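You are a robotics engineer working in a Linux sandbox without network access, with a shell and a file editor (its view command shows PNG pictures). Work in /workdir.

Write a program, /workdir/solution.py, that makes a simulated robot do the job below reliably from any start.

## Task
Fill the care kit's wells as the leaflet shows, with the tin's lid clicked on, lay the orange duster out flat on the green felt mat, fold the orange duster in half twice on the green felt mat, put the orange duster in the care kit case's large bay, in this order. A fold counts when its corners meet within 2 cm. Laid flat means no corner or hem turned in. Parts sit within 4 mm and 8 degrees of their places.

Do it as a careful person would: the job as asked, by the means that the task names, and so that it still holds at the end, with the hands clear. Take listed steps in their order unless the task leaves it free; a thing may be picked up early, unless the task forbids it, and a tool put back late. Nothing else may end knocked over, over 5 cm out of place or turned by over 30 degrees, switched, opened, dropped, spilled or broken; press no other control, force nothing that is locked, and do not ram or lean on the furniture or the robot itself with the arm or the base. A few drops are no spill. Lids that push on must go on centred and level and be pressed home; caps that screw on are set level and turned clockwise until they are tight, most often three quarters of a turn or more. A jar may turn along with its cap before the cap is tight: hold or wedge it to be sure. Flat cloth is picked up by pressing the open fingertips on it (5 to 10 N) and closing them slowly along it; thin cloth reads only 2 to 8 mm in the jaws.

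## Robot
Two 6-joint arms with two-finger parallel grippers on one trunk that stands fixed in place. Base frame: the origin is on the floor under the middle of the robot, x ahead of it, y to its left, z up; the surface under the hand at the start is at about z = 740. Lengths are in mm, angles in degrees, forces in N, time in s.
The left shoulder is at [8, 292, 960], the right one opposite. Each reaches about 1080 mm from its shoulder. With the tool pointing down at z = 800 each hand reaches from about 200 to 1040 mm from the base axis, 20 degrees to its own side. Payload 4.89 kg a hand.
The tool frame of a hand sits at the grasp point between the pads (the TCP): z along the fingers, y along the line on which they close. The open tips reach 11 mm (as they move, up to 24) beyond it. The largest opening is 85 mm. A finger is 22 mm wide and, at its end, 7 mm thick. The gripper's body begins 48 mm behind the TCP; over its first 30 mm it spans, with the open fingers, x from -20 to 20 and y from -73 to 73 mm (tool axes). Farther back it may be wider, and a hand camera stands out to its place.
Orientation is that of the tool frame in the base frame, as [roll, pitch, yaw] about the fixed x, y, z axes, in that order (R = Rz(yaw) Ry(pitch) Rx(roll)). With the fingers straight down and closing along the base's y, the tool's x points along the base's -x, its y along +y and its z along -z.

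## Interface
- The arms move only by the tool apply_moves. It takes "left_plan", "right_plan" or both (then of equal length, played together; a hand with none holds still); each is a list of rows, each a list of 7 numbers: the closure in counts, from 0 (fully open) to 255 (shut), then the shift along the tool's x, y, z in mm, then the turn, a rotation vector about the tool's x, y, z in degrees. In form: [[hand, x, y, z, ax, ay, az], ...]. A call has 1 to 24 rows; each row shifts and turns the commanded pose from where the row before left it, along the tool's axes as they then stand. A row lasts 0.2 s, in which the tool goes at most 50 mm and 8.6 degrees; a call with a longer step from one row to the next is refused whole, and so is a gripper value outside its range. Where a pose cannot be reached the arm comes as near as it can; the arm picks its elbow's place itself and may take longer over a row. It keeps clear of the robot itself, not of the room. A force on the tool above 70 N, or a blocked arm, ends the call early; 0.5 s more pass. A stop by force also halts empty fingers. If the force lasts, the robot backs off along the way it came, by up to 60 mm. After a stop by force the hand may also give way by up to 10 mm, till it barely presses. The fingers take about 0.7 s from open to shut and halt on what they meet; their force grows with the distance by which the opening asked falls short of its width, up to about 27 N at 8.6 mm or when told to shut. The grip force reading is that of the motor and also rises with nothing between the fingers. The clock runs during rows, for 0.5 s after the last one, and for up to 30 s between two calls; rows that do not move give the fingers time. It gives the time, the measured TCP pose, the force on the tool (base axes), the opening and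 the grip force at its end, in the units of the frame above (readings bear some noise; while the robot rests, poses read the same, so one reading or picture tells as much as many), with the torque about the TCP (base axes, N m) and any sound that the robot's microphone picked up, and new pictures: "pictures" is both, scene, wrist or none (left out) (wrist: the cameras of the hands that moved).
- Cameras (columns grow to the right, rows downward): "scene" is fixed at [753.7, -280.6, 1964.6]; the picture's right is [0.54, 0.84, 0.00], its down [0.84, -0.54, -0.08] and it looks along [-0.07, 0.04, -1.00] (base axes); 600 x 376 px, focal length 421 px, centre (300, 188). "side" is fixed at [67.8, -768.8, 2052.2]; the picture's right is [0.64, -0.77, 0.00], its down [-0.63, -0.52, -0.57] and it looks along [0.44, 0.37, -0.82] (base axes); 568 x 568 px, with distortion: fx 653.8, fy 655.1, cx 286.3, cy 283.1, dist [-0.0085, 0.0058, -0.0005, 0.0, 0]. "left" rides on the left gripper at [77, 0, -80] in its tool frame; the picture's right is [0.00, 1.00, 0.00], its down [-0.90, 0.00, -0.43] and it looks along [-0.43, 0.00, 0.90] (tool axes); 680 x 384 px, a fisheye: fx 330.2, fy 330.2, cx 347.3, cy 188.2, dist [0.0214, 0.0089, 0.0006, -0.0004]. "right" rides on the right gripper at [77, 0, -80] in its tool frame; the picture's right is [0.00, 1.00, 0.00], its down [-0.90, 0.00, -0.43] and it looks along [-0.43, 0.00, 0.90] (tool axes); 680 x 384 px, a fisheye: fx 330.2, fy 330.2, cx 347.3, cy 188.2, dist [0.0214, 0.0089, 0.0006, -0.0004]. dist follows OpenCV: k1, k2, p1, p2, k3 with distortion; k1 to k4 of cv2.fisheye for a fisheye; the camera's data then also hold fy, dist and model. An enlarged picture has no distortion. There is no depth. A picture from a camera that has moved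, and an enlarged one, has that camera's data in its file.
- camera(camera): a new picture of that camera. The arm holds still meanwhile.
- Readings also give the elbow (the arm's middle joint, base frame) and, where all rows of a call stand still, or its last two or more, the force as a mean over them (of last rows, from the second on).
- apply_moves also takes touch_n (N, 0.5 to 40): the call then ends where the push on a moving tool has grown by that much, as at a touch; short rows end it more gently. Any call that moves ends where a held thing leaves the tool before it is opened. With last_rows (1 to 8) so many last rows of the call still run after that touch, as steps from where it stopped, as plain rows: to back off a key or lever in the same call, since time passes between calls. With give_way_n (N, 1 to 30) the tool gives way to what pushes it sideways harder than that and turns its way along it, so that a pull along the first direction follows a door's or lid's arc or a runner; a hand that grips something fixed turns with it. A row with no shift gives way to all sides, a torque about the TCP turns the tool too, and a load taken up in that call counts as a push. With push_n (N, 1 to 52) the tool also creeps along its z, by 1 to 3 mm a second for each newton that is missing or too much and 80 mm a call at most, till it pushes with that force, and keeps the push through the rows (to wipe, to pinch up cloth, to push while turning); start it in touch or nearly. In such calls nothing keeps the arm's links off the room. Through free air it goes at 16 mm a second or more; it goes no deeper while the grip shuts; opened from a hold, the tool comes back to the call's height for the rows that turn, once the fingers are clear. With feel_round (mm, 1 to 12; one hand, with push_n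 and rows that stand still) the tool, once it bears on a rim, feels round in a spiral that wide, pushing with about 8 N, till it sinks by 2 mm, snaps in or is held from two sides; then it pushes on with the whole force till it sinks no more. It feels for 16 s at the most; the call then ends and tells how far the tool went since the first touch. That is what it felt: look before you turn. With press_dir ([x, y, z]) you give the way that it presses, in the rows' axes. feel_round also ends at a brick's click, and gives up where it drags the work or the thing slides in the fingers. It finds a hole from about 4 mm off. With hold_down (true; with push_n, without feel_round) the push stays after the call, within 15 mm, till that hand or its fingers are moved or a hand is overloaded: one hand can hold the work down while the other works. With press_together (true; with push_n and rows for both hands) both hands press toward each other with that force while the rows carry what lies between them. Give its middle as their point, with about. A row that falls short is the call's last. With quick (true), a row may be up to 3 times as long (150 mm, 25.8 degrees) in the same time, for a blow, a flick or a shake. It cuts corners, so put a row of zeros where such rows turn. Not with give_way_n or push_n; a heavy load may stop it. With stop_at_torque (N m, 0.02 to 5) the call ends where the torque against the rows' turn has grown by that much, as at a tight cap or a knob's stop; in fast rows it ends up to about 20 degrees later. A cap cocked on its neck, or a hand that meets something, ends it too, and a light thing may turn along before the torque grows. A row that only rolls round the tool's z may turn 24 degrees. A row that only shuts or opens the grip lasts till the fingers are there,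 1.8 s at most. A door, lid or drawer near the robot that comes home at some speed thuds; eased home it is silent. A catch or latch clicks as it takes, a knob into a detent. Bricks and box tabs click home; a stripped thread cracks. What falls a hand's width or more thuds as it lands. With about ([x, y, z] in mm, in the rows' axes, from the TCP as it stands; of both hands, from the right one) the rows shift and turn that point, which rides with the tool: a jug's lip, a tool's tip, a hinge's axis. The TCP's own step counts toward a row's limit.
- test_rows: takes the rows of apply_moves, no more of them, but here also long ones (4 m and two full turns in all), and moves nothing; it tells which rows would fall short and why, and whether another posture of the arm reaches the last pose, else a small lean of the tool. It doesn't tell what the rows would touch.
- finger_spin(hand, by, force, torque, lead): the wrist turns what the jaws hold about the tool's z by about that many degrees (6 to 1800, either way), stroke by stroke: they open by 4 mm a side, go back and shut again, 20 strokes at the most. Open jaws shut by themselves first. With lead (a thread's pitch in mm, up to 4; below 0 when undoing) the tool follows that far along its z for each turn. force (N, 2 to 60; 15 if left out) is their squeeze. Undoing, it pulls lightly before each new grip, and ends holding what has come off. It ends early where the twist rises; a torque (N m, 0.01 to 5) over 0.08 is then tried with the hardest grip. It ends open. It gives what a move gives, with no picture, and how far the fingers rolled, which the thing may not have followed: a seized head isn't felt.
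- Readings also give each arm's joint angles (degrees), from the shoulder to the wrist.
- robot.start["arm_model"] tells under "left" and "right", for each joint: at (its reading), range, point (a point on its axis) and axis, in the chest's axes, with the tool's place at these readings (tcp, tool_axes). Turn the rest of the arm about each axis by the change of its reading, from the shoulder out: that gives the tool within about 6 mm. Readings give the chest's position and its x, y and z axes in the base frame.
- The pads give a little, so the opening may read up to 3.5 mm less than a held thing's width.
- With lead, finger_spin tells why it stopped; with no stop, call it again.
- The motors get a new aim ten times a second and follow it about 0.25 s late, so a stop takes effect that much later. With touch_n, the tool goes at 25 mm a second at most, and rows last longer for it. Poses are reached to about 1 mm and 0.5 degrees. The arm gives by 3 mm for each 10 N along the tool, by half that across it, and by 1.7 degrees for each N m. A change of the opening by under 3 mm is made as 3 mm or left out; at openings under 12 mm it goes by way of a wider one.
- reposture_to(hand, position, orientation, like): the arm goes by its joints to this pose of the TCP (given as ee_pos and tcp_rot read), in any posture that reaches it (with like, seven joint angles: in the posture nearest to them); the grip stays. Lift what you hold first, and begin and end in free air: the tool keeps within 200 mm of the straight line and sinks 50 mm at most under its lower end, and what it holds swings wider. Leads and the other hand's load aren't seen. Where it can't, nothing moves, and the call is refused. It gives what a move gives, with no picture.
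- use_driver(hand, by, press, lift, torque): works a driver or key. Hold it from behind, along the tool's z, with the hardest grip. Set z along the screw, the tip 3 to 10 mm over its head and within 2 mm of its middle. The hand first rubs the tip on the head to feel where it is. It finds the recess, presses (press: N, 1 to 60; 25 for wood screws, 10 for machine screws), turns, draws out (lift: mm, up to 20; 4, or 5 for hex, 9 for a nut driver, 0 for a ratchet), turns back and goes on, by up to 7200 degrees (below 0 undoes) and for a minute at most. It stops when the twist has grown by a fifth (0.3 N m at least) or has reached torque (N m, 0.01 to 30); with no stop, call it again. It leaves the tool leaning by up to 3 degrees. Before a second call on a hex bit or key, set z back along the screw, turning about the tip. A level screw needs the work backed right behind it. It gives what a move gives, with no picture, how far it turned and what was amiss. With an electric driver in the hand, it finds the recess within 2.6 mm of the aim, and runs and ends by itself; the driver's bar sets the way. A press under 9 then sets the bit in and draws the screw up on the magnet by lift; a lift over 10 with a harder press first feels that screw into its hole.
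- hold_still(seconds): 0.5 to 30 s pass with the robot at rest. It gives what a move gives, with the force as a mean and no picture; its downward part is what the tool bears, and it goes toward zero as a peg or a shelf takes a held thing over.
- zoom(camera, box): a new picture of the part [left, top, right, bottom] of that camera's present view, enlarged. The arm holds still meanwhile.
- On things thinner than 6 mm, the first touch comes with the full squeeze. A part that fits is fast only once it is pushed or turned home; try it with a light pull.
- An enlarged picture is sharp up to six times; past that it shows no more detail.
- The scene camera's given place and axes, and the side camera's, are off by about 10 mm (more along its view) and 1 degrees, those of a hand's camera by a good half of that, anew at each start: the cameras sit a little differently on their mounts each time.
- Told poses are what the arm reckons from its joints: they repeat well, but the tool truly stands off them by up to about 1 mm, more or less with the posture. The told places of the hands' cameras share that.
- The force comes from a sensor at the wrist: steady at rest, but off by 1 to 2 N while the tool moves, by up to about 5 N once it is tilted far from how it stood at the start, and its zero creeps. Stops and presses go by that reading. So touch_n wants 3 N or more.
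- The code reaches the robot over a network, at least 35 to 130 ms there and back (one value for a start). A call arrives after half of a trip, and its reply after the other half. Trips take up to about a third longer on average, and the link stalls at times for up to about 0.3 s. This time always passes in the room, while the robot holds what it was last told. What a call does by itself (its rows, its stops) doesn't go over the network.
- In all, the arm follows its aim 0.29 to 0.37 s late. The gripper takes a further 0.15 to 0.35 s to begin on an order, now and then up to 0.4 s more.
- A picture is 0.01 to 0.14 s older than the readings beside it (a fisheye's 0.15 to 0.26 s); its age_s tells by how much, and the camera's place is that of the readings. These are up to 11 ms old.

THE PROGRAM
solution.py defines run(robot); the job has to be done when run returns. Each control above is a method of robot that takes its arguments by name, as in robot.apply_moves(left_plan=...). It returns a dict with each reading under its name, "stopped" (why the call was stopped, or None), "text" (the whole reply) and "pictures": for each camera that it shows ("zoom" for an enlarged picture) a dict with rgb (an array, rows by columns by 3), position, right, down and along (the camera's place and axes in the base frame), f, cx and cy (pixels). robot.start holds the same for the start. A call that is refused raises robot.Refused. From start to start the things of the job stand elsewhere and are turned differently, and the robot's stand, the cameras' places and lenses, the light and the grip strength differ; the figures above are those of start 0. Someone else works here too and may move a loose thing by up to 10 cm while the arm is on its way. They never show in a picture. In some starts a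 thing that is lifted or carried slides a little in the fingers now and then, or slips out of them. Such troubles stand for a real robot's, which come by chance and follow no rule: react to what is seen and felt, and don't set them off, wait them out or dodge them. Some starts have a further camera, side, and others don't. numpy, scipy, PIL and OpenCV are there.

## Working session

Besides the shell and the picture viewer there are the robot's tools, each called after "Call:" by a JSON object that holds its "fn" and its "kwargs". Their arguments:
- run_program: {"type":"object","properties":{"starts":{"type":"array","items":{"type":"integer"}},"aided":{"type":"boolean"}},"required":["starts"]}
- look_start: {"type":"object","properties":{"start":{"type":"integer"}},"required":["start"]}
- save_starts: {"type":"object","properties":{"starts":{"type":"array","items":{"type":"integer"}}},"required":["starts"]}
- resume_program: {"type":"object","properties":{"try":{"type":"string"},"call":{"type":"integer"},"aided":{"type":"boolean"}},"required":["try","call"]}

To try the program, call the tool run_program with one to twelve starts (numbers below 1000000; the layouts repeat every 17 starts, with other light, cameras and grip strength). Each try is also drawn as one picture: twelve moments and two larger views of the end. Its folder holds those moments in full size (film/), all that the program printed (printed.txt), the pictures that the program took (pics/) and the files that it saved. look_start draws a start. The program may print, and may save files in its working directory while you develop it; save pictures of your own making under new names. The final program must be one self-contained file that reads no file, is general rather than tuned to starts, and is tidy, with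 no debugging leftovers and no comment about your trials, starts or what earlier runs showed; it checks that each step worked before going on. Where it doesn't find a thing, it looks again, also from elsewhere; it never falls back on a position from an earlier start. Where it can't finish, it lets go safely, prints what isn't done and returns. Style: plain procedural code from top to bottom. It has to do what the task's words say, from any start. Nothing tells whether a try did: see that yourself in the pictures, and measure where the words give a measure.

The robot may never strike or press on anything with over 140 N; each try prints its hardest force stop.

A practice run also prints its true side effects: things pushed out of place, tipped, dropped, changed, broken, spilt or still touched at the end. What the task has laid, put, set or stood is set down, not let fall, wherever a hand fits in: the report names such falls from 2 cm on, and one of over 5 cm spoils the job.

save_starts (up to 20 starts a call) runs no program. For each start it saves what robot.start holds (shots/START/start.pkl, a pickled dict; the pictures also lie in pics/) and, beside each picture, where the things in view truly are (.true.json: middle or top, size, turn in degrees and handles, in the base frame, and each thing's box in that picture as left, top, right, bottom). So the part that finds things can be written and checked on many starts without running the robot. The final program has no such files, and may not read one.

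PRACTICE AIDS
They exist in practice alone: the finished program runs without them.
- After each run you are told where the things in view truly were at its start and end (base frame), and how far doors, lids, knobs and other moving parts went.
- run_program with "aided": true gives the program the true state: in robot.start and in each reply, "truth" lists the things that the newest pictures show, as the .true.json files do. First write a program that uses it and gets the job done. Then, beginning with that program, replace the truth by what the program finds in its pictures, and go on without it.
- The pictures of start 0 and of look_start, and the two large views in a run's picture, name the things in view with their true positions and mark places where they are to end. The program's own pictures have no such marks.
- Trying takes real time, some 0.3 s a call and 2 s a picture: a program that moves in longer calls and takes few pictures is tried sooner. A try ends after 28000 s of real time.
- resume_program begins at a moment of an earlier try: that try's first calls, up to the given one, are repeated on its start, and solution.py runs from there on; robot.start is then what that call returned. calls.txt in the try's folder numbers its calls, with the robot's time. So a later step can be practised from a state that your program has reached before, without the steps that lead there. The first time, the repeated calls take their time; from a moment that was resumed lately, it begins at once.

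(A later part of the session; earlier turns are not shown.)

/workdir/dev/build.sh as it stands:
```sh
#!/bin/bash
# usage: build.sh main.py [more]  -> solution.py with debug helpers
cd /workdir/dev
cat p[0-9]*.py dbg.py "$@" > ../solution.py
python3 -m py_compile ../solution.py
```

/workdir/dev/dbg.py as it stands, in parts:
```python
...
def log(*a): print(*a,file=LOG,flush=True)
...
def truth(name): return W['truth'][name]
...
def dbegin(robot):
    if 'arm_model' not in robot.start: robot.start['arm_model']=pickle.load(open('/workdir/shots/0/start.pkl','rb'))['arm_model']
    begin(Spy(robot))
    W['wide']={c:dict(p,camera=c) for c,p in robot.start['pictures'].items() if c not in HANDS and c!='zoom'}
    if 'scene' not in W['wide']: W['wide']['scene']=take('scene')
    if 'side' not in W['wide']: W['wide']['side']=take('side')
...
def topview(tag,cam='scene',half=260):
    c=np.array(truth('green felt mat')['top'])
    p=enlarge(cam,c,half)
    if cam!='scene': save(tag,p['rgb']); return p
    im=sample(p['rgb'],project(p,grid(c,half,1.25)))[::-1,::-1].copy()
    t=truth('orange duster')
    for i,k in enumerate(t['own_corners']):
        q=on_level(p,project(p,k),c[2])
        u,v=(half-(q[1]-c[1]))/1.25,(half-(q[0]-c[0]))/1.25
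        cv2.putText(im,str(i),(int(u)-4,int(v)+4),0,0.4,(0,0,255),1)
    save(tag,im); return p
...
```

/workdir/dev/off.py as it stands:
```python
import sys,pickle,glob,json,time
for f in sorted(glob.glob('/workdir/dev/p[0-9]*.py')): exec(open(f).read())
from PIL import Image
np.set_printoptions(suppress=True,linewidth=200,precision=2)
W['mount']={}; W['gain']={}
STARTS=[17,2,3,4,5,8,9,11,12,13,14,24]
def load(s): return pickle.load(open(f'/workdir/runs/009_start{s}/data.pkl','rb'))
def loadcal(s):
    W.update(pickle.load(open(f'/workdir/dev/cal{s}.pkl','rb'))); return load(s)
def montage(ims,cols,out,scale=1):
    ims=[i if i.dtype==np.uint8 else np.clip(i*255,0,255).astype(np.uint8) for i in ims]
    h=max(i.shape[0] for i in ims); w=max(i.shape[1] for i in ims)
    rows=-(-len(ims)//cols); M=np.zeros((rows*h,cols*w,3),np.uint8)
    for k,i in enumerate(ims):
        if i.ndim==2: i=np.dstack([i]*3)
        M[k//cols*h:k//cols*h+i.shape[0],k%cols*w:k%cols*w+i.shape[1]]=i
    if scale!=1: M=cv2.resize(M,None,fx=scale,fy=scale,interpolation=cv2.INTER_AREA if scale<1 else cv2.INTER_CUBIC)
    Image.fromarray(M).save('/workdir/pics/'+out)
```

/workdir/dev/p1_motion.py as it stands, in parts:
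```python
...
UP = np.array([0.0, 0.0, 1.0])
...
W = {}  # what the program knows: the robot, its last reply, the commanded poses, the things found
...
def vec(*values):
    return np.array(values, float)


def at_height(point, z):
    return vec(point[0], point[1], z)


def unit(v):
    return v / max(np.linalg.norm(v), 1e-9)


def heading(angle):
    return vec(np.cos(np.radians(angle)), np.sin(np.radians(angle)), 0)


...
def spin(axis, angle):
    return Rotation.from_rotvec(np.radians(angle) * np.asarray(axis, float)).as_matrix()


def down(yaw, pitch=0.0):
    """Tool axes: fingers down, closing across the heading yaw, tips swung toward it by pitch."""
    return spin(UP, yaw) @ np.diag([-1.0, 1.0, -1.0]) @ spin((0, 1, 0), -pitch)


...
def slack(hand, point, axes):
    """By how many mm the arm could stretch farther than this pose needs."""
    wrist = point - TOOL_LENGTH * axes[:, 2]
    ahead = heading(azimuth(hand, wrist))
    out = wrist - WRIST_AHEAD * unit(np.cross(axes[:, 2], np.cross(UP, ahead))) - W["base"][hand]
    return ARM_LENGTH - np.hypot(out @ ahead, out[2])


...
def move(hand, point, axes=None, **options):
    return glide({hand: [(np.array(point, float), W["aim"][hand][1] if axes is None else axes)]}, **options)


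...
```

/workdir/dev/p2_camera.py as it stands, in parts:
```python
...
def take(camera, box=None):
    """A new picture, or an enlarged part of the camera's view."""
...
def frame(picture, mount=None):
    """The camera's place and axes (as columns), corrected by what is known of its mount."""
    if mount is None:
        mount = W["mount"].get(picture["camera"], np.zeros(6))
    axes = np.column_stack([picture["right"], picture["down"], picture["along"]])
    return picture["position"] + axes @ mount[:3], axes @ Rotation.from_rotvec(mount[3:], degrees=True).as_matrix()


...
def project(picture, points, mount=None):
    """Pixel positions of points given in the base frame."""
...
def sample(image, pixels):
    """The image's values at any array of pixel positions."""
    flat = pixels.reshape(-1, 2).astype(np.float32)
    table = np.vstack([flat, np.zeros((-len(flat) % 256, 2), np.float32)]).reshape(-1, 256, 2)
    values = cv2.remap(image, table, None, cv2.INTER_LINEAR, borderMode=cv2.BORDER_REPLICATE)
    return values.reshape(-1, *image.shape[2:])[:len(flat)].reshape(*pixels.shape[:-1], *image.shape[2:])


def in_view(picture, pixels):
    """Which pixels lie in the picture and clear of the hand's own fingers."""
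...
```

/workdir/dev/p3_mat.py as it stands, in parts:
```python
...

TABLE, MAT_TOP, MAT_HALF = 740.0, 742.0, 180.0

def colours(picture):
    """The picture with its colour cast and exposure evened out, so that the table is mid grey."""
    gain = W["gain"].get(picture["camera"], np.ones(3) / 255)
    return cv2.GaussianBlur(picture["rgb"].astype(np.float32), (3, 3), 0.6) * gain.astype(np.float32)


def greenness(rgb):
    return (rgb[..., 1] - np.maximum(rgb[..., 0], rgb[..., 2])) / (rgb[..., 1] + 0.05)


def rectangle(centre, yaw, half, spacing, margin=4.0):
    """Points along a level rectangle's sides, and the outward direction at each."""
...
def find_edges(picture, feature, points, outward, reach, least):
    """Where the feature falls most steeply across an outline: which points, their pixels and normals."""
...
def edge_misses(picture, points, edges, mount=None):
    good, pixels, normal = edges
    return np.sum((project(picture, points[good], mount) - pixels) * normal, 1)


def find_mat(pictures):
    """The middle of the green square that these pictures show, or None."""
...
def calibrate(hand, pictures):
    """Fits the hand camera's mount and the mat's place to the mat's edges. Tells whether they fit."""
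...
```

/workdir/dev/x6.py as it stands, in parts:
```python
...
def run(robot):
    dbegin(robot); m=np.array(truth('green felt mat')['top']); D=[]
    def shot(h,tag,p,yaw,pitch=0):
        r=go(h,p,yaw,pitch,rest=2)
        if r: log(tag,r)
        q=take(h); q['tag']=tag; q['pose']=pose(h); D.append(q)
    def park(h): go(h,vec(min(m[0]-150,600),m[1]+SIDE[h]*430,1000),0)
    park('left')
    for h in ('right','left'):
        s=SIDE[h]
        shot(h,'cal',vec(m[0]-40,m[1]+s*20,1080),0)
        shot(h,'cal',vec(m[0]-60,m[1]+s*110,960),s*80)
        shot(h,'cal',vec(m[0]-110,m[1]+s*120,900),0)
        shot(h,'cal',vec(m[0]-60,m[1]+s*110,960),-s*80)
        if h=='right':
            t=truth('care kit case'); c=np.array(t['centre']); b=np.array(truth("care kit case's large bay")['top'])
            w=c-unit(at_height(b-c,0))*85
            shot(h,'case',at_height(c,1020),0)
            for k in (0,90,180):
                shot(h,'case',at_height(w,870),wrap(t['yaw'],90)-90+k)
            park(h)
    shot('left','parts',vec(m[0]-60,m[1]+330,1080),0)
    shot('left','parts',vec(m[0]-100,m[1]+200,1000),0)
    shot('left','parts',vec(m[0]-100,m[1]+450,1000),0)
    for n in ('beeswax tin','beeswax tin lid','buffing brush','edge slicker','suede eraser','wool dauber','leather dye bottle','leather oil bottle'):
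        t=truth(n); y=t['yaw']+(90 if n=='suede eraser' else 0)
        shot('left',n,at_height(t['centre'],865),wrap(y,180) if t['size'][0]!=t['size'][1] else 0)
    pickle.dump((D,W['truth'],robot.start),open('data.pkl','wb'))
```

View /workdir/pics/a.png

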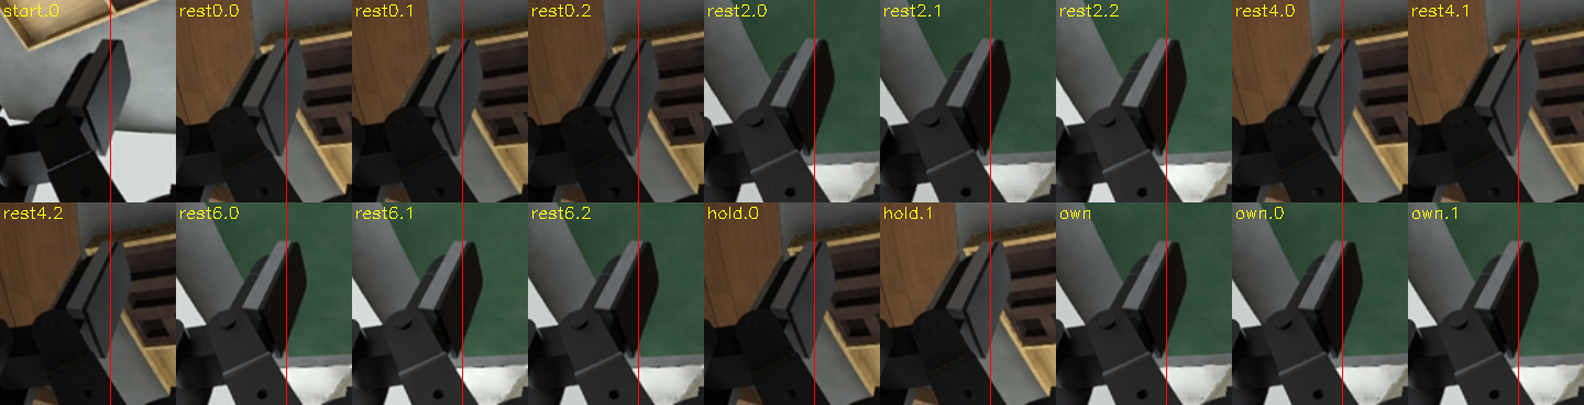

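```bash
cd /workdir; cat > /tmp/c1.py <<'E'
exec(open('/workdir/dev/off.py').read())
for s in STARTS[:7]:
    D,T,S=loadcal(s); tm=np.array(T['green felt mat']['top'])
    for h in ('right','left'):
        P=[d for d in D if d['tag']=='cal' and d['camera']==h]
        F=[np.maximum(-0.02, greenness(colours(p)))*colours(p)[...,1] for p in P]
        E=[find_edges(p,f,*rectangle(tm,0,(180,180),6),10,0.04) for p,f in zip(P,F)]
        pts,out=rectangle(tm,0,(180,180),6)
        def mis(x,free):
            y=np.zeros(14); y[free]=x
            q=tm+(y[6],y[7],y[13])+((pts-tm)+out*y[9])@spin(UP,y[8]).T
            return np.concatenate([edge_misses(dict(p,f=p['f']*(1+y[10]/100),fy=p['fy']*(1+y[10]/100),cx=p['cx']+y[11],cy=p['cy']+y[12]),q,e,y[:6]) for p,e in zip(P,E)])
        for free in ([0,1,2,3,4,5],[0,1,2,3,4,5,6,7,8],[0,1,2,3,4,5,6,7,8,9,10,11,12]):
            x=np.zeros(len(free))
            for sc in (3,1,0.4): x=least_squares(mis,x,args=(free,),loss='cauchy',f_scale=sc).x
            r=mis(x,free); print(s,h[0],np.round(np.median(abs(r)),2),np.round(np.percentile(abs(r),75),2),x)
    print(P[0]['f'],P[0]['cx'],P[0]['cy'],P[0]['dist'])
E
python3 /tmp/c1.py
```

```text
17 r 0.42 1.47 [ 5.83  5.21 -4.06 -0.22 -1.1   0.64]
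17 r 0.27 0.84 [ 7.34  4.91 -5.24 -0.05 -1.75  1.58  0.77 -3.11 -1.09]
17 r 0.14 0.24 [  1.41   3.41 -11.26  -0.32  -0.88   0.71   0.68   0.98   0.06   4.84  -0.44  -1.61  -0.91]
17 l 0.66 2.0 [-4.56  3.54  0.57  0.18  0.47  0.06]
17 l 0.42 1.54 [-3.96  4.81 -1.14  0.69  0.96 -1.04  1.07  4.47  0.95]
17 l 0.15 0.27 [ 2.68  4.03 -6.72  0.23 -0.1  -0.18  0.73  0.65 -0.24  4.89 -0.51  0.94  0.94]
330.2 347.3 188.2 [ 0.02  0.01  0.   -0.  ]
2 r 0.33 1.93 [ 3.75  4.81  3.85  0.56 -0.1  -0.35]
2 r 0.22 0.53 [ 4.72  2.33  2.26  0.36 -0.68  0.48 -0.02 -3.2  -0.98]
2 r 0.12 0.2 [-0.23  1.25 -4.15  0.24  0.05 -0.35 -0.13  0.55  0.08  4.5  -0.2  -1.46 -1.47]
2 l 0.55 2.02 [-5.38  5.   12.1   1.59  0.49  0.23]
2 l 0.3 0.93 [-3.7  -0.98 12.91  1.02  0.63 -0.65 -1.14  2.82  0.91]
2 l 0.13 0.22 [-1.3  -2.31  6.52  1.25 -0.63  0.31 -1.56 -1.31 -0.18  4.9  -0.39 -3.67 -3.33]
330.2 347.3 188.2 [ 0.02  0.01  0.   -0.  ]
3 r 0.59 1.95 [ 6.1  -1.66 -1.62  0.38 -0.49 -0.34]
3 r 0.32 0.89 [ 6.37 -3.76 -2.17  0.29 -0.97  0.85  0.8  -3.7  -1.12]
3 r 0.13 0.25 [ 1.5  -5.2  -9.67 -0.04 -0.06  0.02  0.7   0.19 -0.08  4.98 -0.21 -0.16 -0.41]
3 l 0.82 2.41 [ 0.05  5.96 14.02  0.56 -0.04  0.07]
3 l 0.33 2.16 [ 0.94  2.91 13.95  0.36  0.3  -1.21  0.82  3.69  1.24]
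3 l 0.18 0.32 [ 5.57  3.4   6.   -0.14 -0.69  0.02 -0.27 -0.65 -0.17  5.03 -0.09 -0.17  1.92]
330.2 347.3 188.2 [ 0.02  0.01  0.   -0.  ]
4 r 0.48 1.76 [  5.55   6.04 -12.    -0.18  -0.32  -0.04]
4 r 0.3 0.87 [  5.13   4.25 -12.62  -0.25  -0.61   0.66  -0.03  -2.55  -0.73]
4 r 0.17 0.29 [  0.87   3.18 -21.11  -0.51   0.39  -0.04  -0.05   1.04   0.19   4.72   0.14   0.91  -0.69]
4 l 1.27 3.4 [-0.55  3.28 21.37  0.39  1.19  0.22]
4 l 0.4 1.37 [ 1.89  4.62 18.66  0.98  1.39 -0.59  0.05  4.82  0.47]
4 l 0.14 0.25 [ 5.67  0.05 13.4  -0.19  0.61 -0.21 -0.32  0.97  0.05  4.59  0.05  0.22  1.47]
330.2 347.3 188.2 [ 0.02  0.01  0.   -0.  ]
5 r 0.62 2.34 [ 8.09  5.89 -3.49  0.17 -0.82 -0.05]
5 r 0.28 0.86 [ 4.68  0.75 -3.38 -0.22 -0.83  1.05 -0.91 -4.05 -1.04]
5 r 0.13 0.22 [  0.38  -0.63 -12.25  -0.38   0.27   0.27  -1.04  -0.3   -0.02   5.1    0.05   1.49  -1.41]
5 l 0.65 1.77 [-3.23  1.    6.54  0.56  0.83  0.01]
5 l 0.2 1.29 [-1.73 -2.17  6.48  0.37  1.08 -1.23  0.5   3.99  1.13]
5 l 0.15 0.27 [-0.77 -3.66  0.98  0.88 -0.39 -0.29  0.07 -0.09  0.17  4.3  -0.37 -6.29 -5.04]
330.2 347.3 188.2 [ 0.02  0.01  0.   -0.  ]
8 r 0.56 2.58 [ 1.74  3.44 14.35  0.02 -1.12  0.36]
8 r 0.32 0.89 [-2.3  -0.34 14.52 -0.27 -0.99  1.47 -0.06 -3.8  -0.94]
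8 r 0.13 0.23 [-5.01 -0.8   6.59 -0.27 -0.29  0.49 -0.61  0.07  0.16  4.54  0.14  0.29 -1.6 ]
8 l 0.53 1.48 [-4.94  1.05 18.34  0.27  0.24  1.03]
8 l 0.3 0.67 [-3.97 -2.29 18.39 -0.05  0.43  0.22 -0.1   2.61  0.74]
8 l 0.22 0.38 [-0.44 -2.58 12.46 -0.33 -0.28  1.07 -0.73 -0.78 -0.19  4.03 -0.12  0.17  0.36]
330.2 347.3 188.2 [ 0.02  0.01  0.   -0.  ]
9 r 0.56 1.6 [ 1.59 -0.19 11.51  0.13  0.13  0.13]
9 r 0.26 0.66 [ 0.72 -1.71 10.51  0.18 -0.2   1.01  0.05 -3.48 -0.87]
9 r 0.13 0.22 [-3.78 -2.79  4.99 -0.09  0.68  0.28  0.17  0.22  0.09  4.46 -0.3  -0.15 -0.59]
9 l 0.85 2.19 [ 2.74  5.44  9.3   0.44 -0.06 -0.14]
9 l 0.34 1.24 [10.69  0.6  12.77 -0.18 -1.37  1.02 -7.39 -0.07 -1.96]
9 l 0.17 0.27 [ 3.4   3.22  2.64  0.24  0.05 -0.61 -0.81 -1.5  -0.07  5.4   0.15 -0.14 -1.63]
330.2 347.3 188.2 [ 0.02  0.01  0.   -0.  ]
```

```bash
cd /workdir; sed -i 's/740.0, 742.0, 180.0/740.0, 742.0, 184.8/' dev/p3_mat.py; cat > /tmp/c2.py <<'E'
exec(open('/workdir/dev/off.py').read())
for s in STARTS:
    D,T,S=load(s); W['mount']={}; W['gain']={}
    pics=[dict(p,camera=c,gap=85) for c,p in S['pictures'].items()]
    m=find_mat(pics); tm=np.array(T['green felt mat']['top']); print(s,m-tm)
    W['mat']=m
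    for h in ('right','left'):
        ok=calibrate(h,[d for d in D if d['tag']=='cal' and d['camera']==h]); r,f=W['dbg']
        print('   ',h,ok,W['mat']-tm,f[:6],round(f[8],2),len(r),(abs(r)<1).sum(),np.round(np.median(abs(r)),2))
    pickle.dump({k:W[k] for k in('mat','mount','gain')},open(f'/workdir/dev/cal{s}.pkl','wb'))
ims=[]
for s in (17,9):
    D,T,S=loadcal(s); t=T['care kit case']; b=np.array(T["care kit case's large bay"]['top']); c=np.array(t['centre'])
    u=heading(t['yaw']+90); v=heading(t['yaw']); print((b-c)@u,(b-c)@v)
    for p in [d for d in D if d['tag']=='case'][1:]:
        a=np.arange(-180,20,0.4); bb=np.arange(-105,105,0.4)
        pts=at_height(c,766)+a[:,None,None]*u+bb[None,:,None]*v
        ims.append(np.clip(sample(colours(p),project(p,pts))*1.8,0,1))
montage(ims,3,'a.png')
E
python3 /tmp/c2.py
```

```text
17 [-4.  4.  0.]
    right True [0.64 0.82 0.  ] [  1.94   3.82 -13.29  -0.44  -0.69   0.76] 0.03 575 574 0.15
    left True [0.77 0.82 0.  ] [ 2.51  4.04 -8.98  0.39 -0.23 -0.2 ] -0.24 496 494 0.15
2 [4. 2. 0.]
    right True [-0.02  0.65  0.  ] [ 0.12  1.6  -5.78  0.    0.25 -0.32] 0.07 567 567 0.13
    left True [-1.78 -1.38  0.  ] [-0.5  -1.05  4.64  0.81 -0.13  0.44] -0.34 446 445 0.12
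3 [12. -2.  0.]
    right True [ 0.76 -0.06  0.  ] [  1.88  -4.9  -10.62  -0.08  -0.09   0.08] -0.1 417 407 0.12
    left True [-0.24 -0.52  0.  ] [ 5.44  3.26  5.92  0.18 -0.63 -0.03] -0.13 395 389 0.18
4 [  6. -20.   0.]
    right True [-0.29  1.25  0.  ] [  0.31   3.44 -20.66  -0.58   0.34  -0.16] 0.35 543 539 0.17
    left True [-0.28  0.85  0.  ] [ 5.85 -0.43 13.43 -0.    0.54 -0.23] 0.07 465 458 0.13
5 [-6.  0.  0.]
    right True [-1.36 -0.44  0.  ] [ -0.02  -0.25 -11.58  -0.56   0.07   0.23] 0.06 459 453 0.13
    left True [-0.26 -0.62  0.  ] [ 0.66 -2.82 -2.02  0.09  0.45 -0.13] -0.07 452 427 0.16
8 [10.  6.  0.]
    right True [-0.75  0.34  0.  ] [-5.43 -0.54  6.46 -0.52 -0.26  0.41] 0.28 398 390 0.13
    left True [-0.64 -1.14  0.  ] [ 0.04 -2.93 10.62 -0.36 -0.4   1.12] -0.29 349 341 0.21
9 [-6. -4.  0.]
    right True [-0.01  0.44  0.  ] [-3.99 -2.52  3.09 -0.18  0.75  0.21] 0.19 508 508 0.14
    left True [-1.2  -1.33  0.  ] [ 3.89  3.74  3.39  0.06 -0.06 -0.4 ] -0.21 494 493 0.18
11 [ 6. -4.  0.]
    right True [0.01 0.64 0.  ] [ 2.55  0.23  2.75 -0.67 -0.26 -0.44] 0.17 551 546 0.23
    left True [-1.25  0.87  0.  ] [ 0.88 -2.41 -3.64  0.09  0.69  0.04] -0.07 507 507 0.13
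12 [10.  6.  0.]
    right True [ 0.13 -0.46  0.  ] [ 4.06  0.33 14.17 -0.66  0.22 -0.02] -0.05 538 537 0.14
    left True [-0.7   0.35  0.  ] [ 2.41 -1.61 -5.73 -0.09 -0.68 -0.8 ] -0.06 460 459 0.18
13 [-2.  6.  0.]
    right True [-0.43  0.8   0.  ] [-2.24  0.02  7.3   0.02  0.01  0.24] 0.08 495 489 0.15
    left True [-1.71  0.28  0.  ] [ 0.43 -3.56  8.92 -0.65  0.1   0.02] 0.02 569 564 0.21
14 [12.  4.  0.]
    right True [-0.18  1.1   0.  ] [ 0.06 -0.7  -5.39 -0.04  0.76  0.05] 0.34 505 505 0.15
    left True [0.25 0.45 0.  ] [ 0.67  6.06 -2.25 -0.39 -0.08 -0.45] -0.06 490 490 0.16
24 [8. 0. 0.]
    right True [ 0.25 -0.59  0.  ] [-0.84 -0.76  5.71 -0.4  -0.13 -0.3 ] -0.07 559 559 0.13
    left True [-0.33 -2.18  0.  ] [-2.3   6.15 -6.28 -0.07 -0.7  -0.07] -0.35 531 531 0.19
77.62082873787014 0.08334294350884841
77.79458082375032 0.05651952741667632
```

View /workdir/pics/a.png

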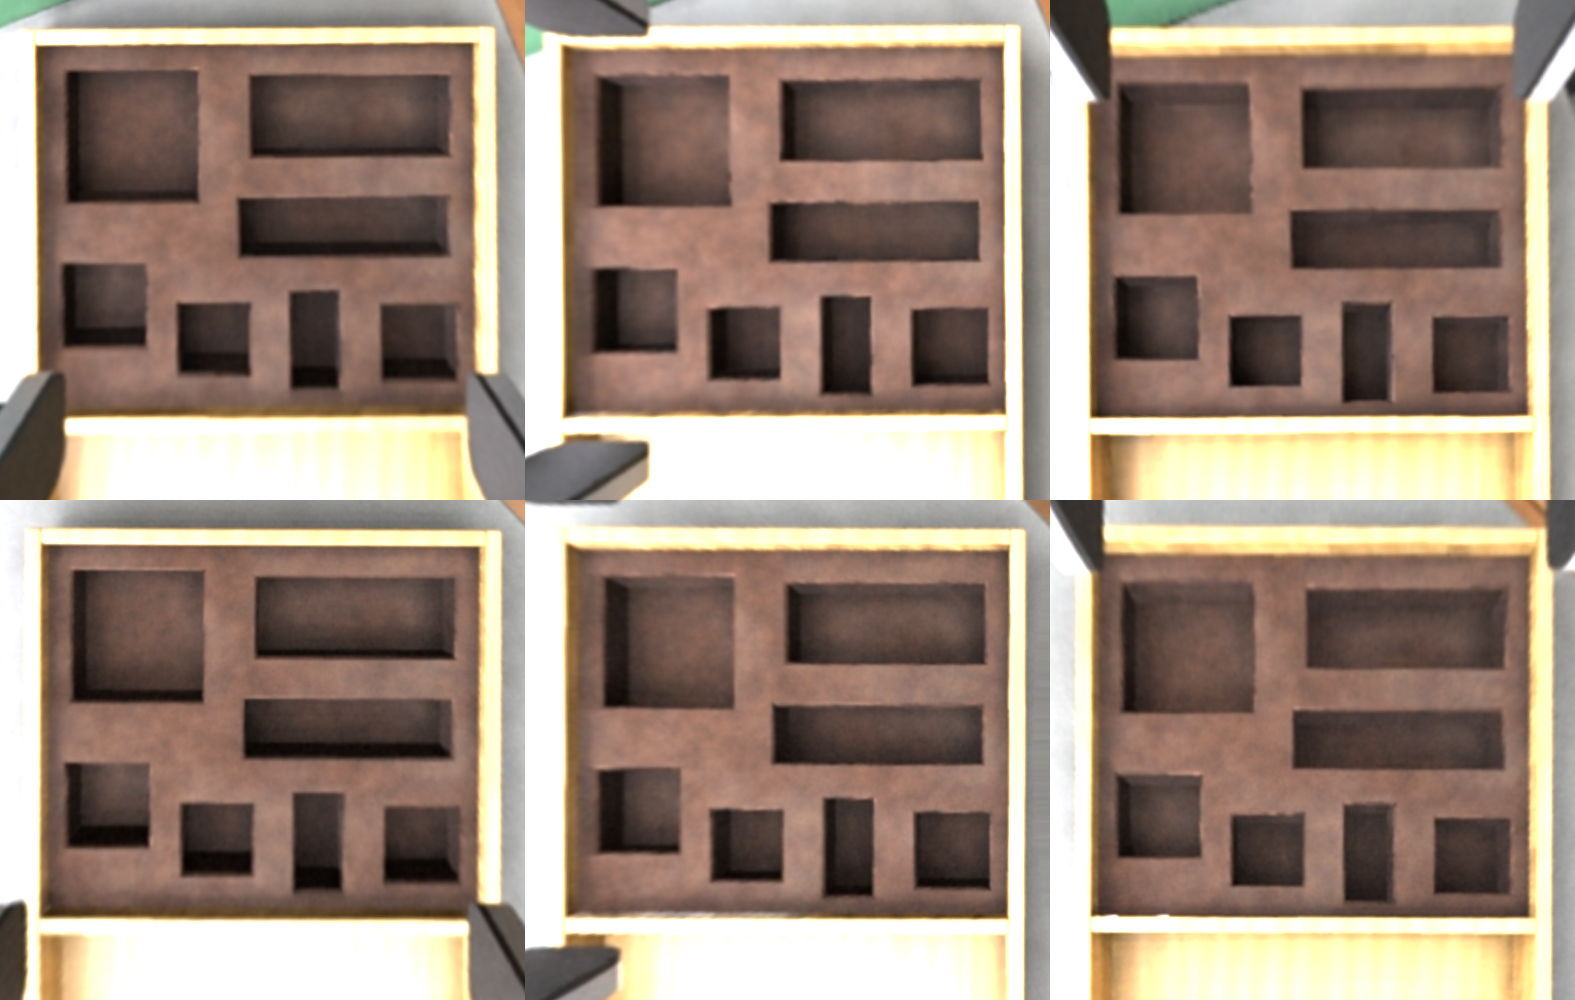

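```bash
cd /workdir; cat > /tmp/c3.py <<'E'
exec(open('/workdir/dev/off.py').read())
# wells in case frame: v (across; heading(yaw)), u (along; heading(yaw+90)); half v, half u
px=dict(tin=(68,70,198,202),brush=(250,75,450,155),slicker=(238,197,448,256),oil=(64,264,146,346),dye=(178,303,250,374),eraser=(290,291,339,388),dauber=(381,304,458,379))
G=[]
for n,(a,b,c,d) in px.items(): G.append([(-105+0.2*(a+c))*1.045,(-180+0.2*(b+d)+115)*1.045-113,0.2*(c-a)*1.045,0.2*(d-b)*1.045])
G.append([0,-88,87,75])
g=np.r_[np.ravel(G),757,766]
def model(g,c,yaw,cam):
    P,O,K=[],[],[]
    for i,(v,u,hv,hu) in enumerate(g[:32].reshape(8,4)):
        n=[9,9,9,9,9,9,9,24][i]
        for side in range(4):
            out=heading(yaw+90*side); ac=heading(yaw+90*side+90); d,l=((hv,hu),(hu,hv))[side%2]
            m=at_height(c,g[32]+c[2])+v*heading(yaw)+u*heading(yaw+90)+d*out
            if i==7 and (cam-m)@out>0: m[2]=g[33]+c[2]
            P.append(m+np.linspace(-0.75,0.75,n)[:,None]*l*ac); O+= [out]*n; K+=[i]*n
    return np.vstack(P),np.array(O),np.array(K)
R=[]
for s in STARTS:
    D,T,S=loadcal(s); t=T['care kit case']
    if t['centre'][2]!=753: continue
    ps=[d for d in D if d['tag']=='case'][1:]
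    R.append(dict(s=s,ps=ps,F=[-np.log(colours(p)[...,0]+0.03) for p in ps],mount=W['mount']['right'].copy(),x=np.array([*t['centre'][:2],t['yaw']]),t=np.array([*t['centre'][:2],t['yaw']])))
for it,reach in enumerate((7,4,3,2)):
    for r in R:
        W['mount']['right']=r['mount']; r['E']=[]; r['cam']=[frame(p)[0] for p in r['ps']]
        for p,f,cam in zip(r['ps'],r['F'],r['cam']):
            P,O,K=model(g,vec(*r['x'][:2],0),r['x'][2],cam); r['E'].append(find_edges(p,f,P,O,reach,0.08))
    def mis(r,g,x,mount): return np.concatenate([edge_misses(p,model(g,vec(*x[:2],0),x[2],cam)[0],e,mount) for p,e,cam in zip(r['ps'],r['E'],r['cam'])])
    for r in R: r['x']=least_squares(lambda x:mis(r,g,x,r['mount']),r['x'],loss='cauchy',f_scale=reach/6).x
    dx=np.mean([spin(UP,-r['t'][2])[:2,:2]@(r['x']-r['t'])[:2] for r in R],0)
    for r in R: r['x'][:2]-=spin(UP,r['t'][2])[:2,:2]@dx
    g[:32].reshape(8,4)[:,:2]+=dx
    g=least_squares(lambda g:np.concatenate([mis(r,g,r['x'],r['mount']) for r in R]),g,loss='cauchy',f_scale=reach/6,max_nfev=6).x
for n,w in zip(list(px)+['foam'],g[:32].reshape(8,4)): print(n,w)
print(g[32:])
for r in R: m=mis(r,g,r['x'],r['mount']); print(r['s'],r['x']-r['t'],len(m),np.percentile(abs(m),[50,90]))
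E
time python3 /tmp/c3.py
```

```text
tin [ -52.63 -124.4    27.07   27.01]
brush [  37.02 -132.77   40.83   16.58]
slicker [ 34.29 -86.87  42.75  12.  ]
oil [-64.25 -54.72  16.81  16.96]
dye [-19.28 -40.9   14.35  14.42]
eraser [ 22.49 -40.28  10.01  19.73]
dauber [ 65.18 -39.39  15.38  15.31]
foam [ -1.89 -86.63  90.27  76.1 ]
[759.88 803.73]
17 [ 0.39  0.47 -0.18] 982 [0.43 1.11]
2 [0.39 0.86 0.33] 851 [0.35 1.02]
9 [ 0.07 -0.11  0.45] 974 [0.38 0.99]
11 [0.36 0.55 0.69] 956 [0.33 0.82]
12 [ 0.2  -0.48 -0.31] 971 [0.28 0.79]
14 [0.46 0.87 0.47] 975 [0.44 1.28]
24 [ 0.43 -0.54 -0.26] 935 [0.31 0.84]
real	0m10.738s
user	0m11.259s
sys	0m0.189s
```

```bash
cd /workdir; cat >> dev/off.py <<'E'
def truths(s):
    T={}
    for f in glob.glob(f'/workdir/shots/{s}/pics/*.true.json'):
        j=json.load(open(f))
        for t in (j if isinstance(j,list) else j.get('things',j)): T[t['name']]=t
    return T
W['base']={'left':vec(60,420,960),'right':vec(60,-420,960)}
E
python3 - <<'E'
exec(open('/workdir/dev/off.py').read())
wells=dict(tin=(-52.6,-124.4,790),brush=(37,-132.8,790),slicker=(34.3,-86.9,790),eraser=(22.5,-40.3,790),dauber=(65.2,-39.4,805),dye=(-19.3,-40.9,820),oil=(-64.3,-54.7,825),bay=(0,78,800))
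for s in range(17):
    T=truths(s); t=T['care kit case']; c=np.array(t['centre'])
    o=[]
    for n,(v,u,z) in wells.items():
        p=at_height(c,z)+v*heading(t['yaw'])+u*heading(t['yaw']+90)
        o.append(f"{n} {slack('right',p,down(0)):.0f}/{slack('right',p+UP*60,down(0)):.0f}")
    print(s,*o)
    print('    ',*[f"{n.split()[-1] if 'bottle' not in n else n.split()[1]} {slack('left',at_height(t['centre'],850),down(0)):.0f}/{slack('right',at_height(t['centre'],850),down(0)):.0f}" for n,t in T.items() if n.split()[0] in('beeswax','buffing','edge','suede','wool','leather')])
# side views of parts
ims=[]
for s in (9,24):
    D,T,S=loadcal(s)
    for n in ('beeswax tin','beeswax tin lid','buffing brush','edge slicker','suede eraser','wool dauber','leather dye bottle','leather oil bottle'):
        c=np.array(T[n]['centre']); best=[]
        for p in D:
            if p['camera']!='left': continue
            cam=frame(p)[0]; d=cam-c; px=project(p,c)
            if in_view(p,px[None])[0] and 30<px[1]<330: best.append((np.hypot(*d[:2])/np.linalg.norm(d)**2,id(p),p))
        p=max(best)[2]; d=frame(p)[0]-c; e=unit(np.cross(UP,d))
        a=np.arange(-50,50,0.5); z=np.arange(835,715,-0.5)
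        pts=at_height(c,0)+z[:,None,None]*UP+a[None,:,None]*e
        im=np.clip(sample(colours(p),project(p,pts))*1.2,0,1); cv2.putText(im,f"{np.degrees(np.arctan2(d[2],np.hypot(*d[:2]))):.0f}",(2,14),0,0.5,(1,0,1)); im[10::20,:6]=1;ims.append(im)
montage(ims,8,'a.png')
E
```

```text
0 tin 315/303 brush 402/387 slicker 377/364 eraser 342/329 dauber 375/359 dye 302/286 oil 268/254 bay 250/238
     tin 283/188 brush 240/-34 oil 160/-3 dye 147/109 dauber 316/262 slicker 349/89 eraser 215/70 lid 370/-32
1 tin 612/584 brush 613/585 slicker 568/544 eraser 522/502 dauber 509/487 dye 518/492 oil 528/501 bay 402/386
     tin 591/132 brush 420/-38 oil 542/-45 dye 513/9 dauber 414/-135 slicker 523/107 eraser 436/75 lid 576/35
2 tin 117/108 brush 127/118 slicker 172/163 eraser 217/207 dauber 222/211 dye 203/190 oil 176/164 bay 327/313
     tin 177/75 brush 309/-119 oil 297/198 dye 214/-8 dauber 256/71 slicker 424/-12 eraser 317/23 lid 343/119
3 tin 301/289 brush 224/214 slicker 253/242 eraser 288/277 dauber 249/236 dye 319/303 oil 347/330 bay 359/345
     tin 192/177 brush 264/234 oil 72/107 dye 248/154 dauber 215/15 slicker 306/110 eraser 139/43 lid 365/156
4 tin 210/200 brush 125/117 slicker 115/106 eraser 109/101 dauber 67/58 dye 145/133 oil 191/178 bay 76/67
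     tin 129/-200 brush 83/-11 oil 162/7 dye 58/-81 dauber 271/31 slicker 76/-140 eraser 151/67 lid 106/94
5 tin 235/225 brush 152/143 slicker 176/166 eraser 206/196 dauber 164/153 dye 240/226 oil 274/259 bay 263/251
     tin 149/12 brush 254/27 oil 339/100 dye 361/50 dauber 316/180 slicker 243/-140 eraser 323/-86 lid 289/-35
6 tin 207/197 brush 272/261 slicker 300/288 eraser 318/306 dauber 351/337 dye 278/263 oil 231/217 bay 355/340
     tin 433/148 brush 395/-125 oil 445/-18 dye 221/11 dauber 291/-186 slicker 350/-75 eraser 271/-26 lid 317/82
7 tin 242/232 brush 187/178 slicker 156/147 eraser 128/120 dauber 98/88 dye 151/139 oil 188/175 bay 45/37
     tin 116/-179 brush 332/-123 oil 122/-86 dye 213/-22 dauber 168/28 slicker 239/-163 eraser 279/-43 lid 87/-48
8 tin 344/332 brush 257/246 slicker 250/239 eraser 248/237 dauber 205/193 dye 283/268 oil 329/313 bay 220/209
     tin 159/-40 brush 246/-125 oil 188/-93 dye 357/99 dauber 290/206 slicker 182/-218 eraser 293/57 lid 311/2
9 tin 276/265 brush 339/327 slicker 299/288 eraser 253/242 dauber 272/259 dye 226/213 oil 209/196 bay 137/127
     tin 131/346 brush 264/71 oil 164/67 dye 69/17 dauber 345/41 slicker 178/-26 eraser 212/155 lid 236/290
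10 tin 259/248 brush 334/321 slicker 299/288 eraser 257/246 dauber 282/269 dye 224/210 oil 200/186 bay 149/139
     tin 262/127 brush 314/27 oil 180/9 dye 377/6 dauber 124/29 slicker 200/-153 eraser 175/-68 lid 309/-76
11 tin 409/394 brush 393/379 slicker 350/337 eraser 308/296 dauber 292/279 dye 314/298 oil 334/317 bay 196/185
     tin 324/197 brush 312/84 oil 196/35 dye 402/142 dauber 168/152 slicker 260/3 eraser 194/117 lid 412/-11
12 tin 282/271 brush 256/245 slicker 215/205 eraser 176/166 dauber 156/146 dye 187/174 oil 213/199 bay 70/61
     tin 255/243 brush 275/-115 oil 208/-78 dye 165/-173 dauber 270/36 slicker 158/-244 eraser 352/-58 lid 352/57
13 tin 142/133 brush 58/50 slicker 79/70 eraser 106/98 dauber 64/55 dye 142/130 oil 178/165 bay 159/149
     tin 233/-50 brush 118/-224 oil 249/30 dye 140/-87 dauber 149/-32 slicker 67/-328 eraser 151/-120 lid 56/-142
14 tin 340/327 brush 361/348 slicker 315/303 eraser 267/256 dauber 266/253 dye 258/244 oil 263/248 bay 144/135
     tin 239/338 brush 241/95 oil 143/52 dye 185/-45 dauber 241/191 slicker 287/-8 eraser 297/167 lid 359/130
15 tin 149/140 brush 185/176 slicker 226/215 eraser 261/250 dauber 280/268 dye 234/220 oil 196/183 bay 346/332
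     tin 401/173 brush 314/-104 oil 452/-28 dye 317/88 dauber 417/88 slicker 361/4 eraser 254/-10 lid 449/31
16 tin 405/391 brush 391/376 slicker 347/334 eraser 305/293 dauber 289/276 dye 310/295 oil 330/314 bay 192/182
     tin 304/233 brush 168/43 oil 290/-81 dye 387/100 dauber 312/-7 slicker 264/28 eraser 377/38 lid 237/88
```

View /workdir/pics/a.png

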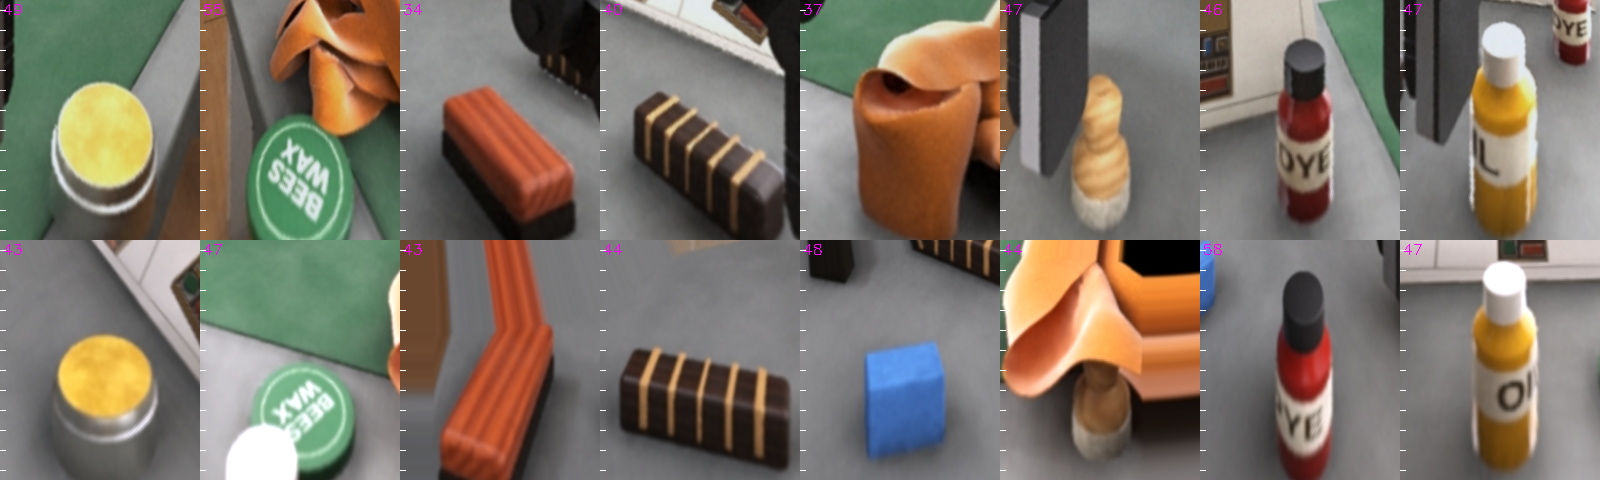

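```bash
cd /workdir; cat > dev/x8.py <<'E'
NAMES=('beeswax tin','beeswax tin lid','buffing brush','edge slicker','suede eraser','wool dauber','leather dye bottle','leather oil bottle')
def run(robot):
    dbegin(robot); m=np.array(truth('green felt mat')['top']); D=[]; h='left'
    W['mount']=pickle.load(open('/workdir/dev/cal24.pkl','rb'))['mount']
    for y in (m[1]+290,m[1]+480):
        move(h,vec(m[0]-290,y,950),down(0,40)); move(h,vec(m[0]-290,y,800),down(0,55),rest=2)
        w=take(h); D.append(dict(w,tag='whole'))
        for n in NAMES:
            c=np.array(truth(n)['centre']); px=project(w,c); r=55*330/np.linalg.norm(c-w['position'])
            q=take(h,[max(px[0]-r,0),max(px[1]-r,0),min(px[0]+r,679),min(px[1]+r,383)]); D.append(dict(q,tag=n))
    pickle.dump((D,W['truth']),open('data.pkl','wb'))
E
dev/build.sh x8.py
```

```text
(no output)
```

Call:
{"fn": "run_program", "kwargs": {"starts": [24], "aided": true}}

```text
start 24: the program ran to its end; ended at 12 s after 22 calls; force stops 0; side effects: none; picture: runs/012_start24/film.png
truly, at the start (base frame, mm): care kit case middle [873.0, -459.0, 753.0], turned -56.0 degrees; beeswax tin middle [855.0, 333.0, 755.0], turned -39.0 degrees; buffing brush middle [642.0, 441.0, 755.0], turned 74.0 degrees; leather oil bottle middle [829.0, 223.0, 778.0], turned 40.0 degrees; leather dye bottle middle [736.0, 230.0, 774.0], turned 35.0 degrees; wool dauber middle [752.0, 136.0, 766.0], turned 29.0 degrees; edge slicker middle [736.0, 422.0, 754.0], turned -33.0 degrees; suede eraser middle [686.0, 307.0, 757.0], turned -82.0 degrees; beeswax tin lid middle [842.0, 144.0, 744.0], turned 59.0 degrees; orange duster middle [746.0, 65.0, 762.0], its own corners [[712.0, 165.0, 746.0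], [741.0, 62.0, 742.0], [703.0, -4.0, 743.0], [739.0, 162.0, 789.0]], 25% lying open; green felt mat top [820.0, -80.0, 742.0], turned -90.0 degrees; care kit case's large bay top [938.0, -415.0, 746.0], turned -56.0 degrees
truly, at the end (base frame, mm): care kit case middle [873.0, -459.0, 753.0], turned -56.0 degrees; beeswax tin middle [855.0, 333.0, 755.0], turned -39.0 degrees; buffing brush middle [642.0, 441.0, 755.0], turned 74.0 degrees; leather oil bottle middle [829.0, 223.0, 778.0], turned 40.0 degrees; leather dye bottle middle [736.0, 230.0, 774.0], turned 35.0 degrees; wool dauber middle [752.0, 136.0, 766.0], turned 29.0 degrees; edge slicker middle [736.0, 422.0, 754.0], turned -33.0 degrees; suede eraser middle [686.0, 307.0, 757.0], turned -82.0 degrees; beeswax tin lid middle [842.0, 144.0, 744.0], turned 59.0 degrees; orange duster middle [746.0, 65.0, 762.0], its own corners [[712.0, 165.0, 746.0], [741.0, 62.0, 742.0], [703.0, -4.0, 743.0], [739.0, 162.0, 789.0]], 25% lying open; green felt mat top [820.0, -80.0, 742.0], turned -90.0 degrees; care kit case's large bay top [938.0, -415.0, 746.0], turned -56.0 degrees
```

```bash
cd /workdir; python3 - <<'E'
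exec(open('/workdir/dev/off.py').read())
loadcal(24)
D,T=pickle.load(open('runs/012_start24/data.pkl','rb'))
ims=[]
for p in D:
    if p['tag']=='whole': w=p; continue
    c=np.array(T[p['tag']]['centre']); 
    a0=frame(w,np.zeros(6))[1]; pl,a1=frame(w); R=a1@a0.T
    q=dict(p,camera='x',position=pl,right=R@p['right'],down=R@p['down'],along=R@p['along'])
    d=pl-c; e=unit(np.cross(UP,d))
    a=np.arange(-50,50,0.25); z=np.arange(825,730,-0.25)
    pts=at_height(c,0)+z[:,None,None]*UP+a[None,:,None]*e
    im=np.clip(sample(p['rgb'],project(q,pts))/255*1.3,0,1).copy(); cv2.putText(im,f"{np.degrees(np.arctan2(d[2],np.hypot(*d[:2]))):.0f}",(2,14),0,0.5,(1,0,1)); im[20::40,::4]=(0,1,1); im[::8,::40]=(0,1,1);ims.append(im)
montage(ims,4,'a.png')
E
```

```text
(no output)
```

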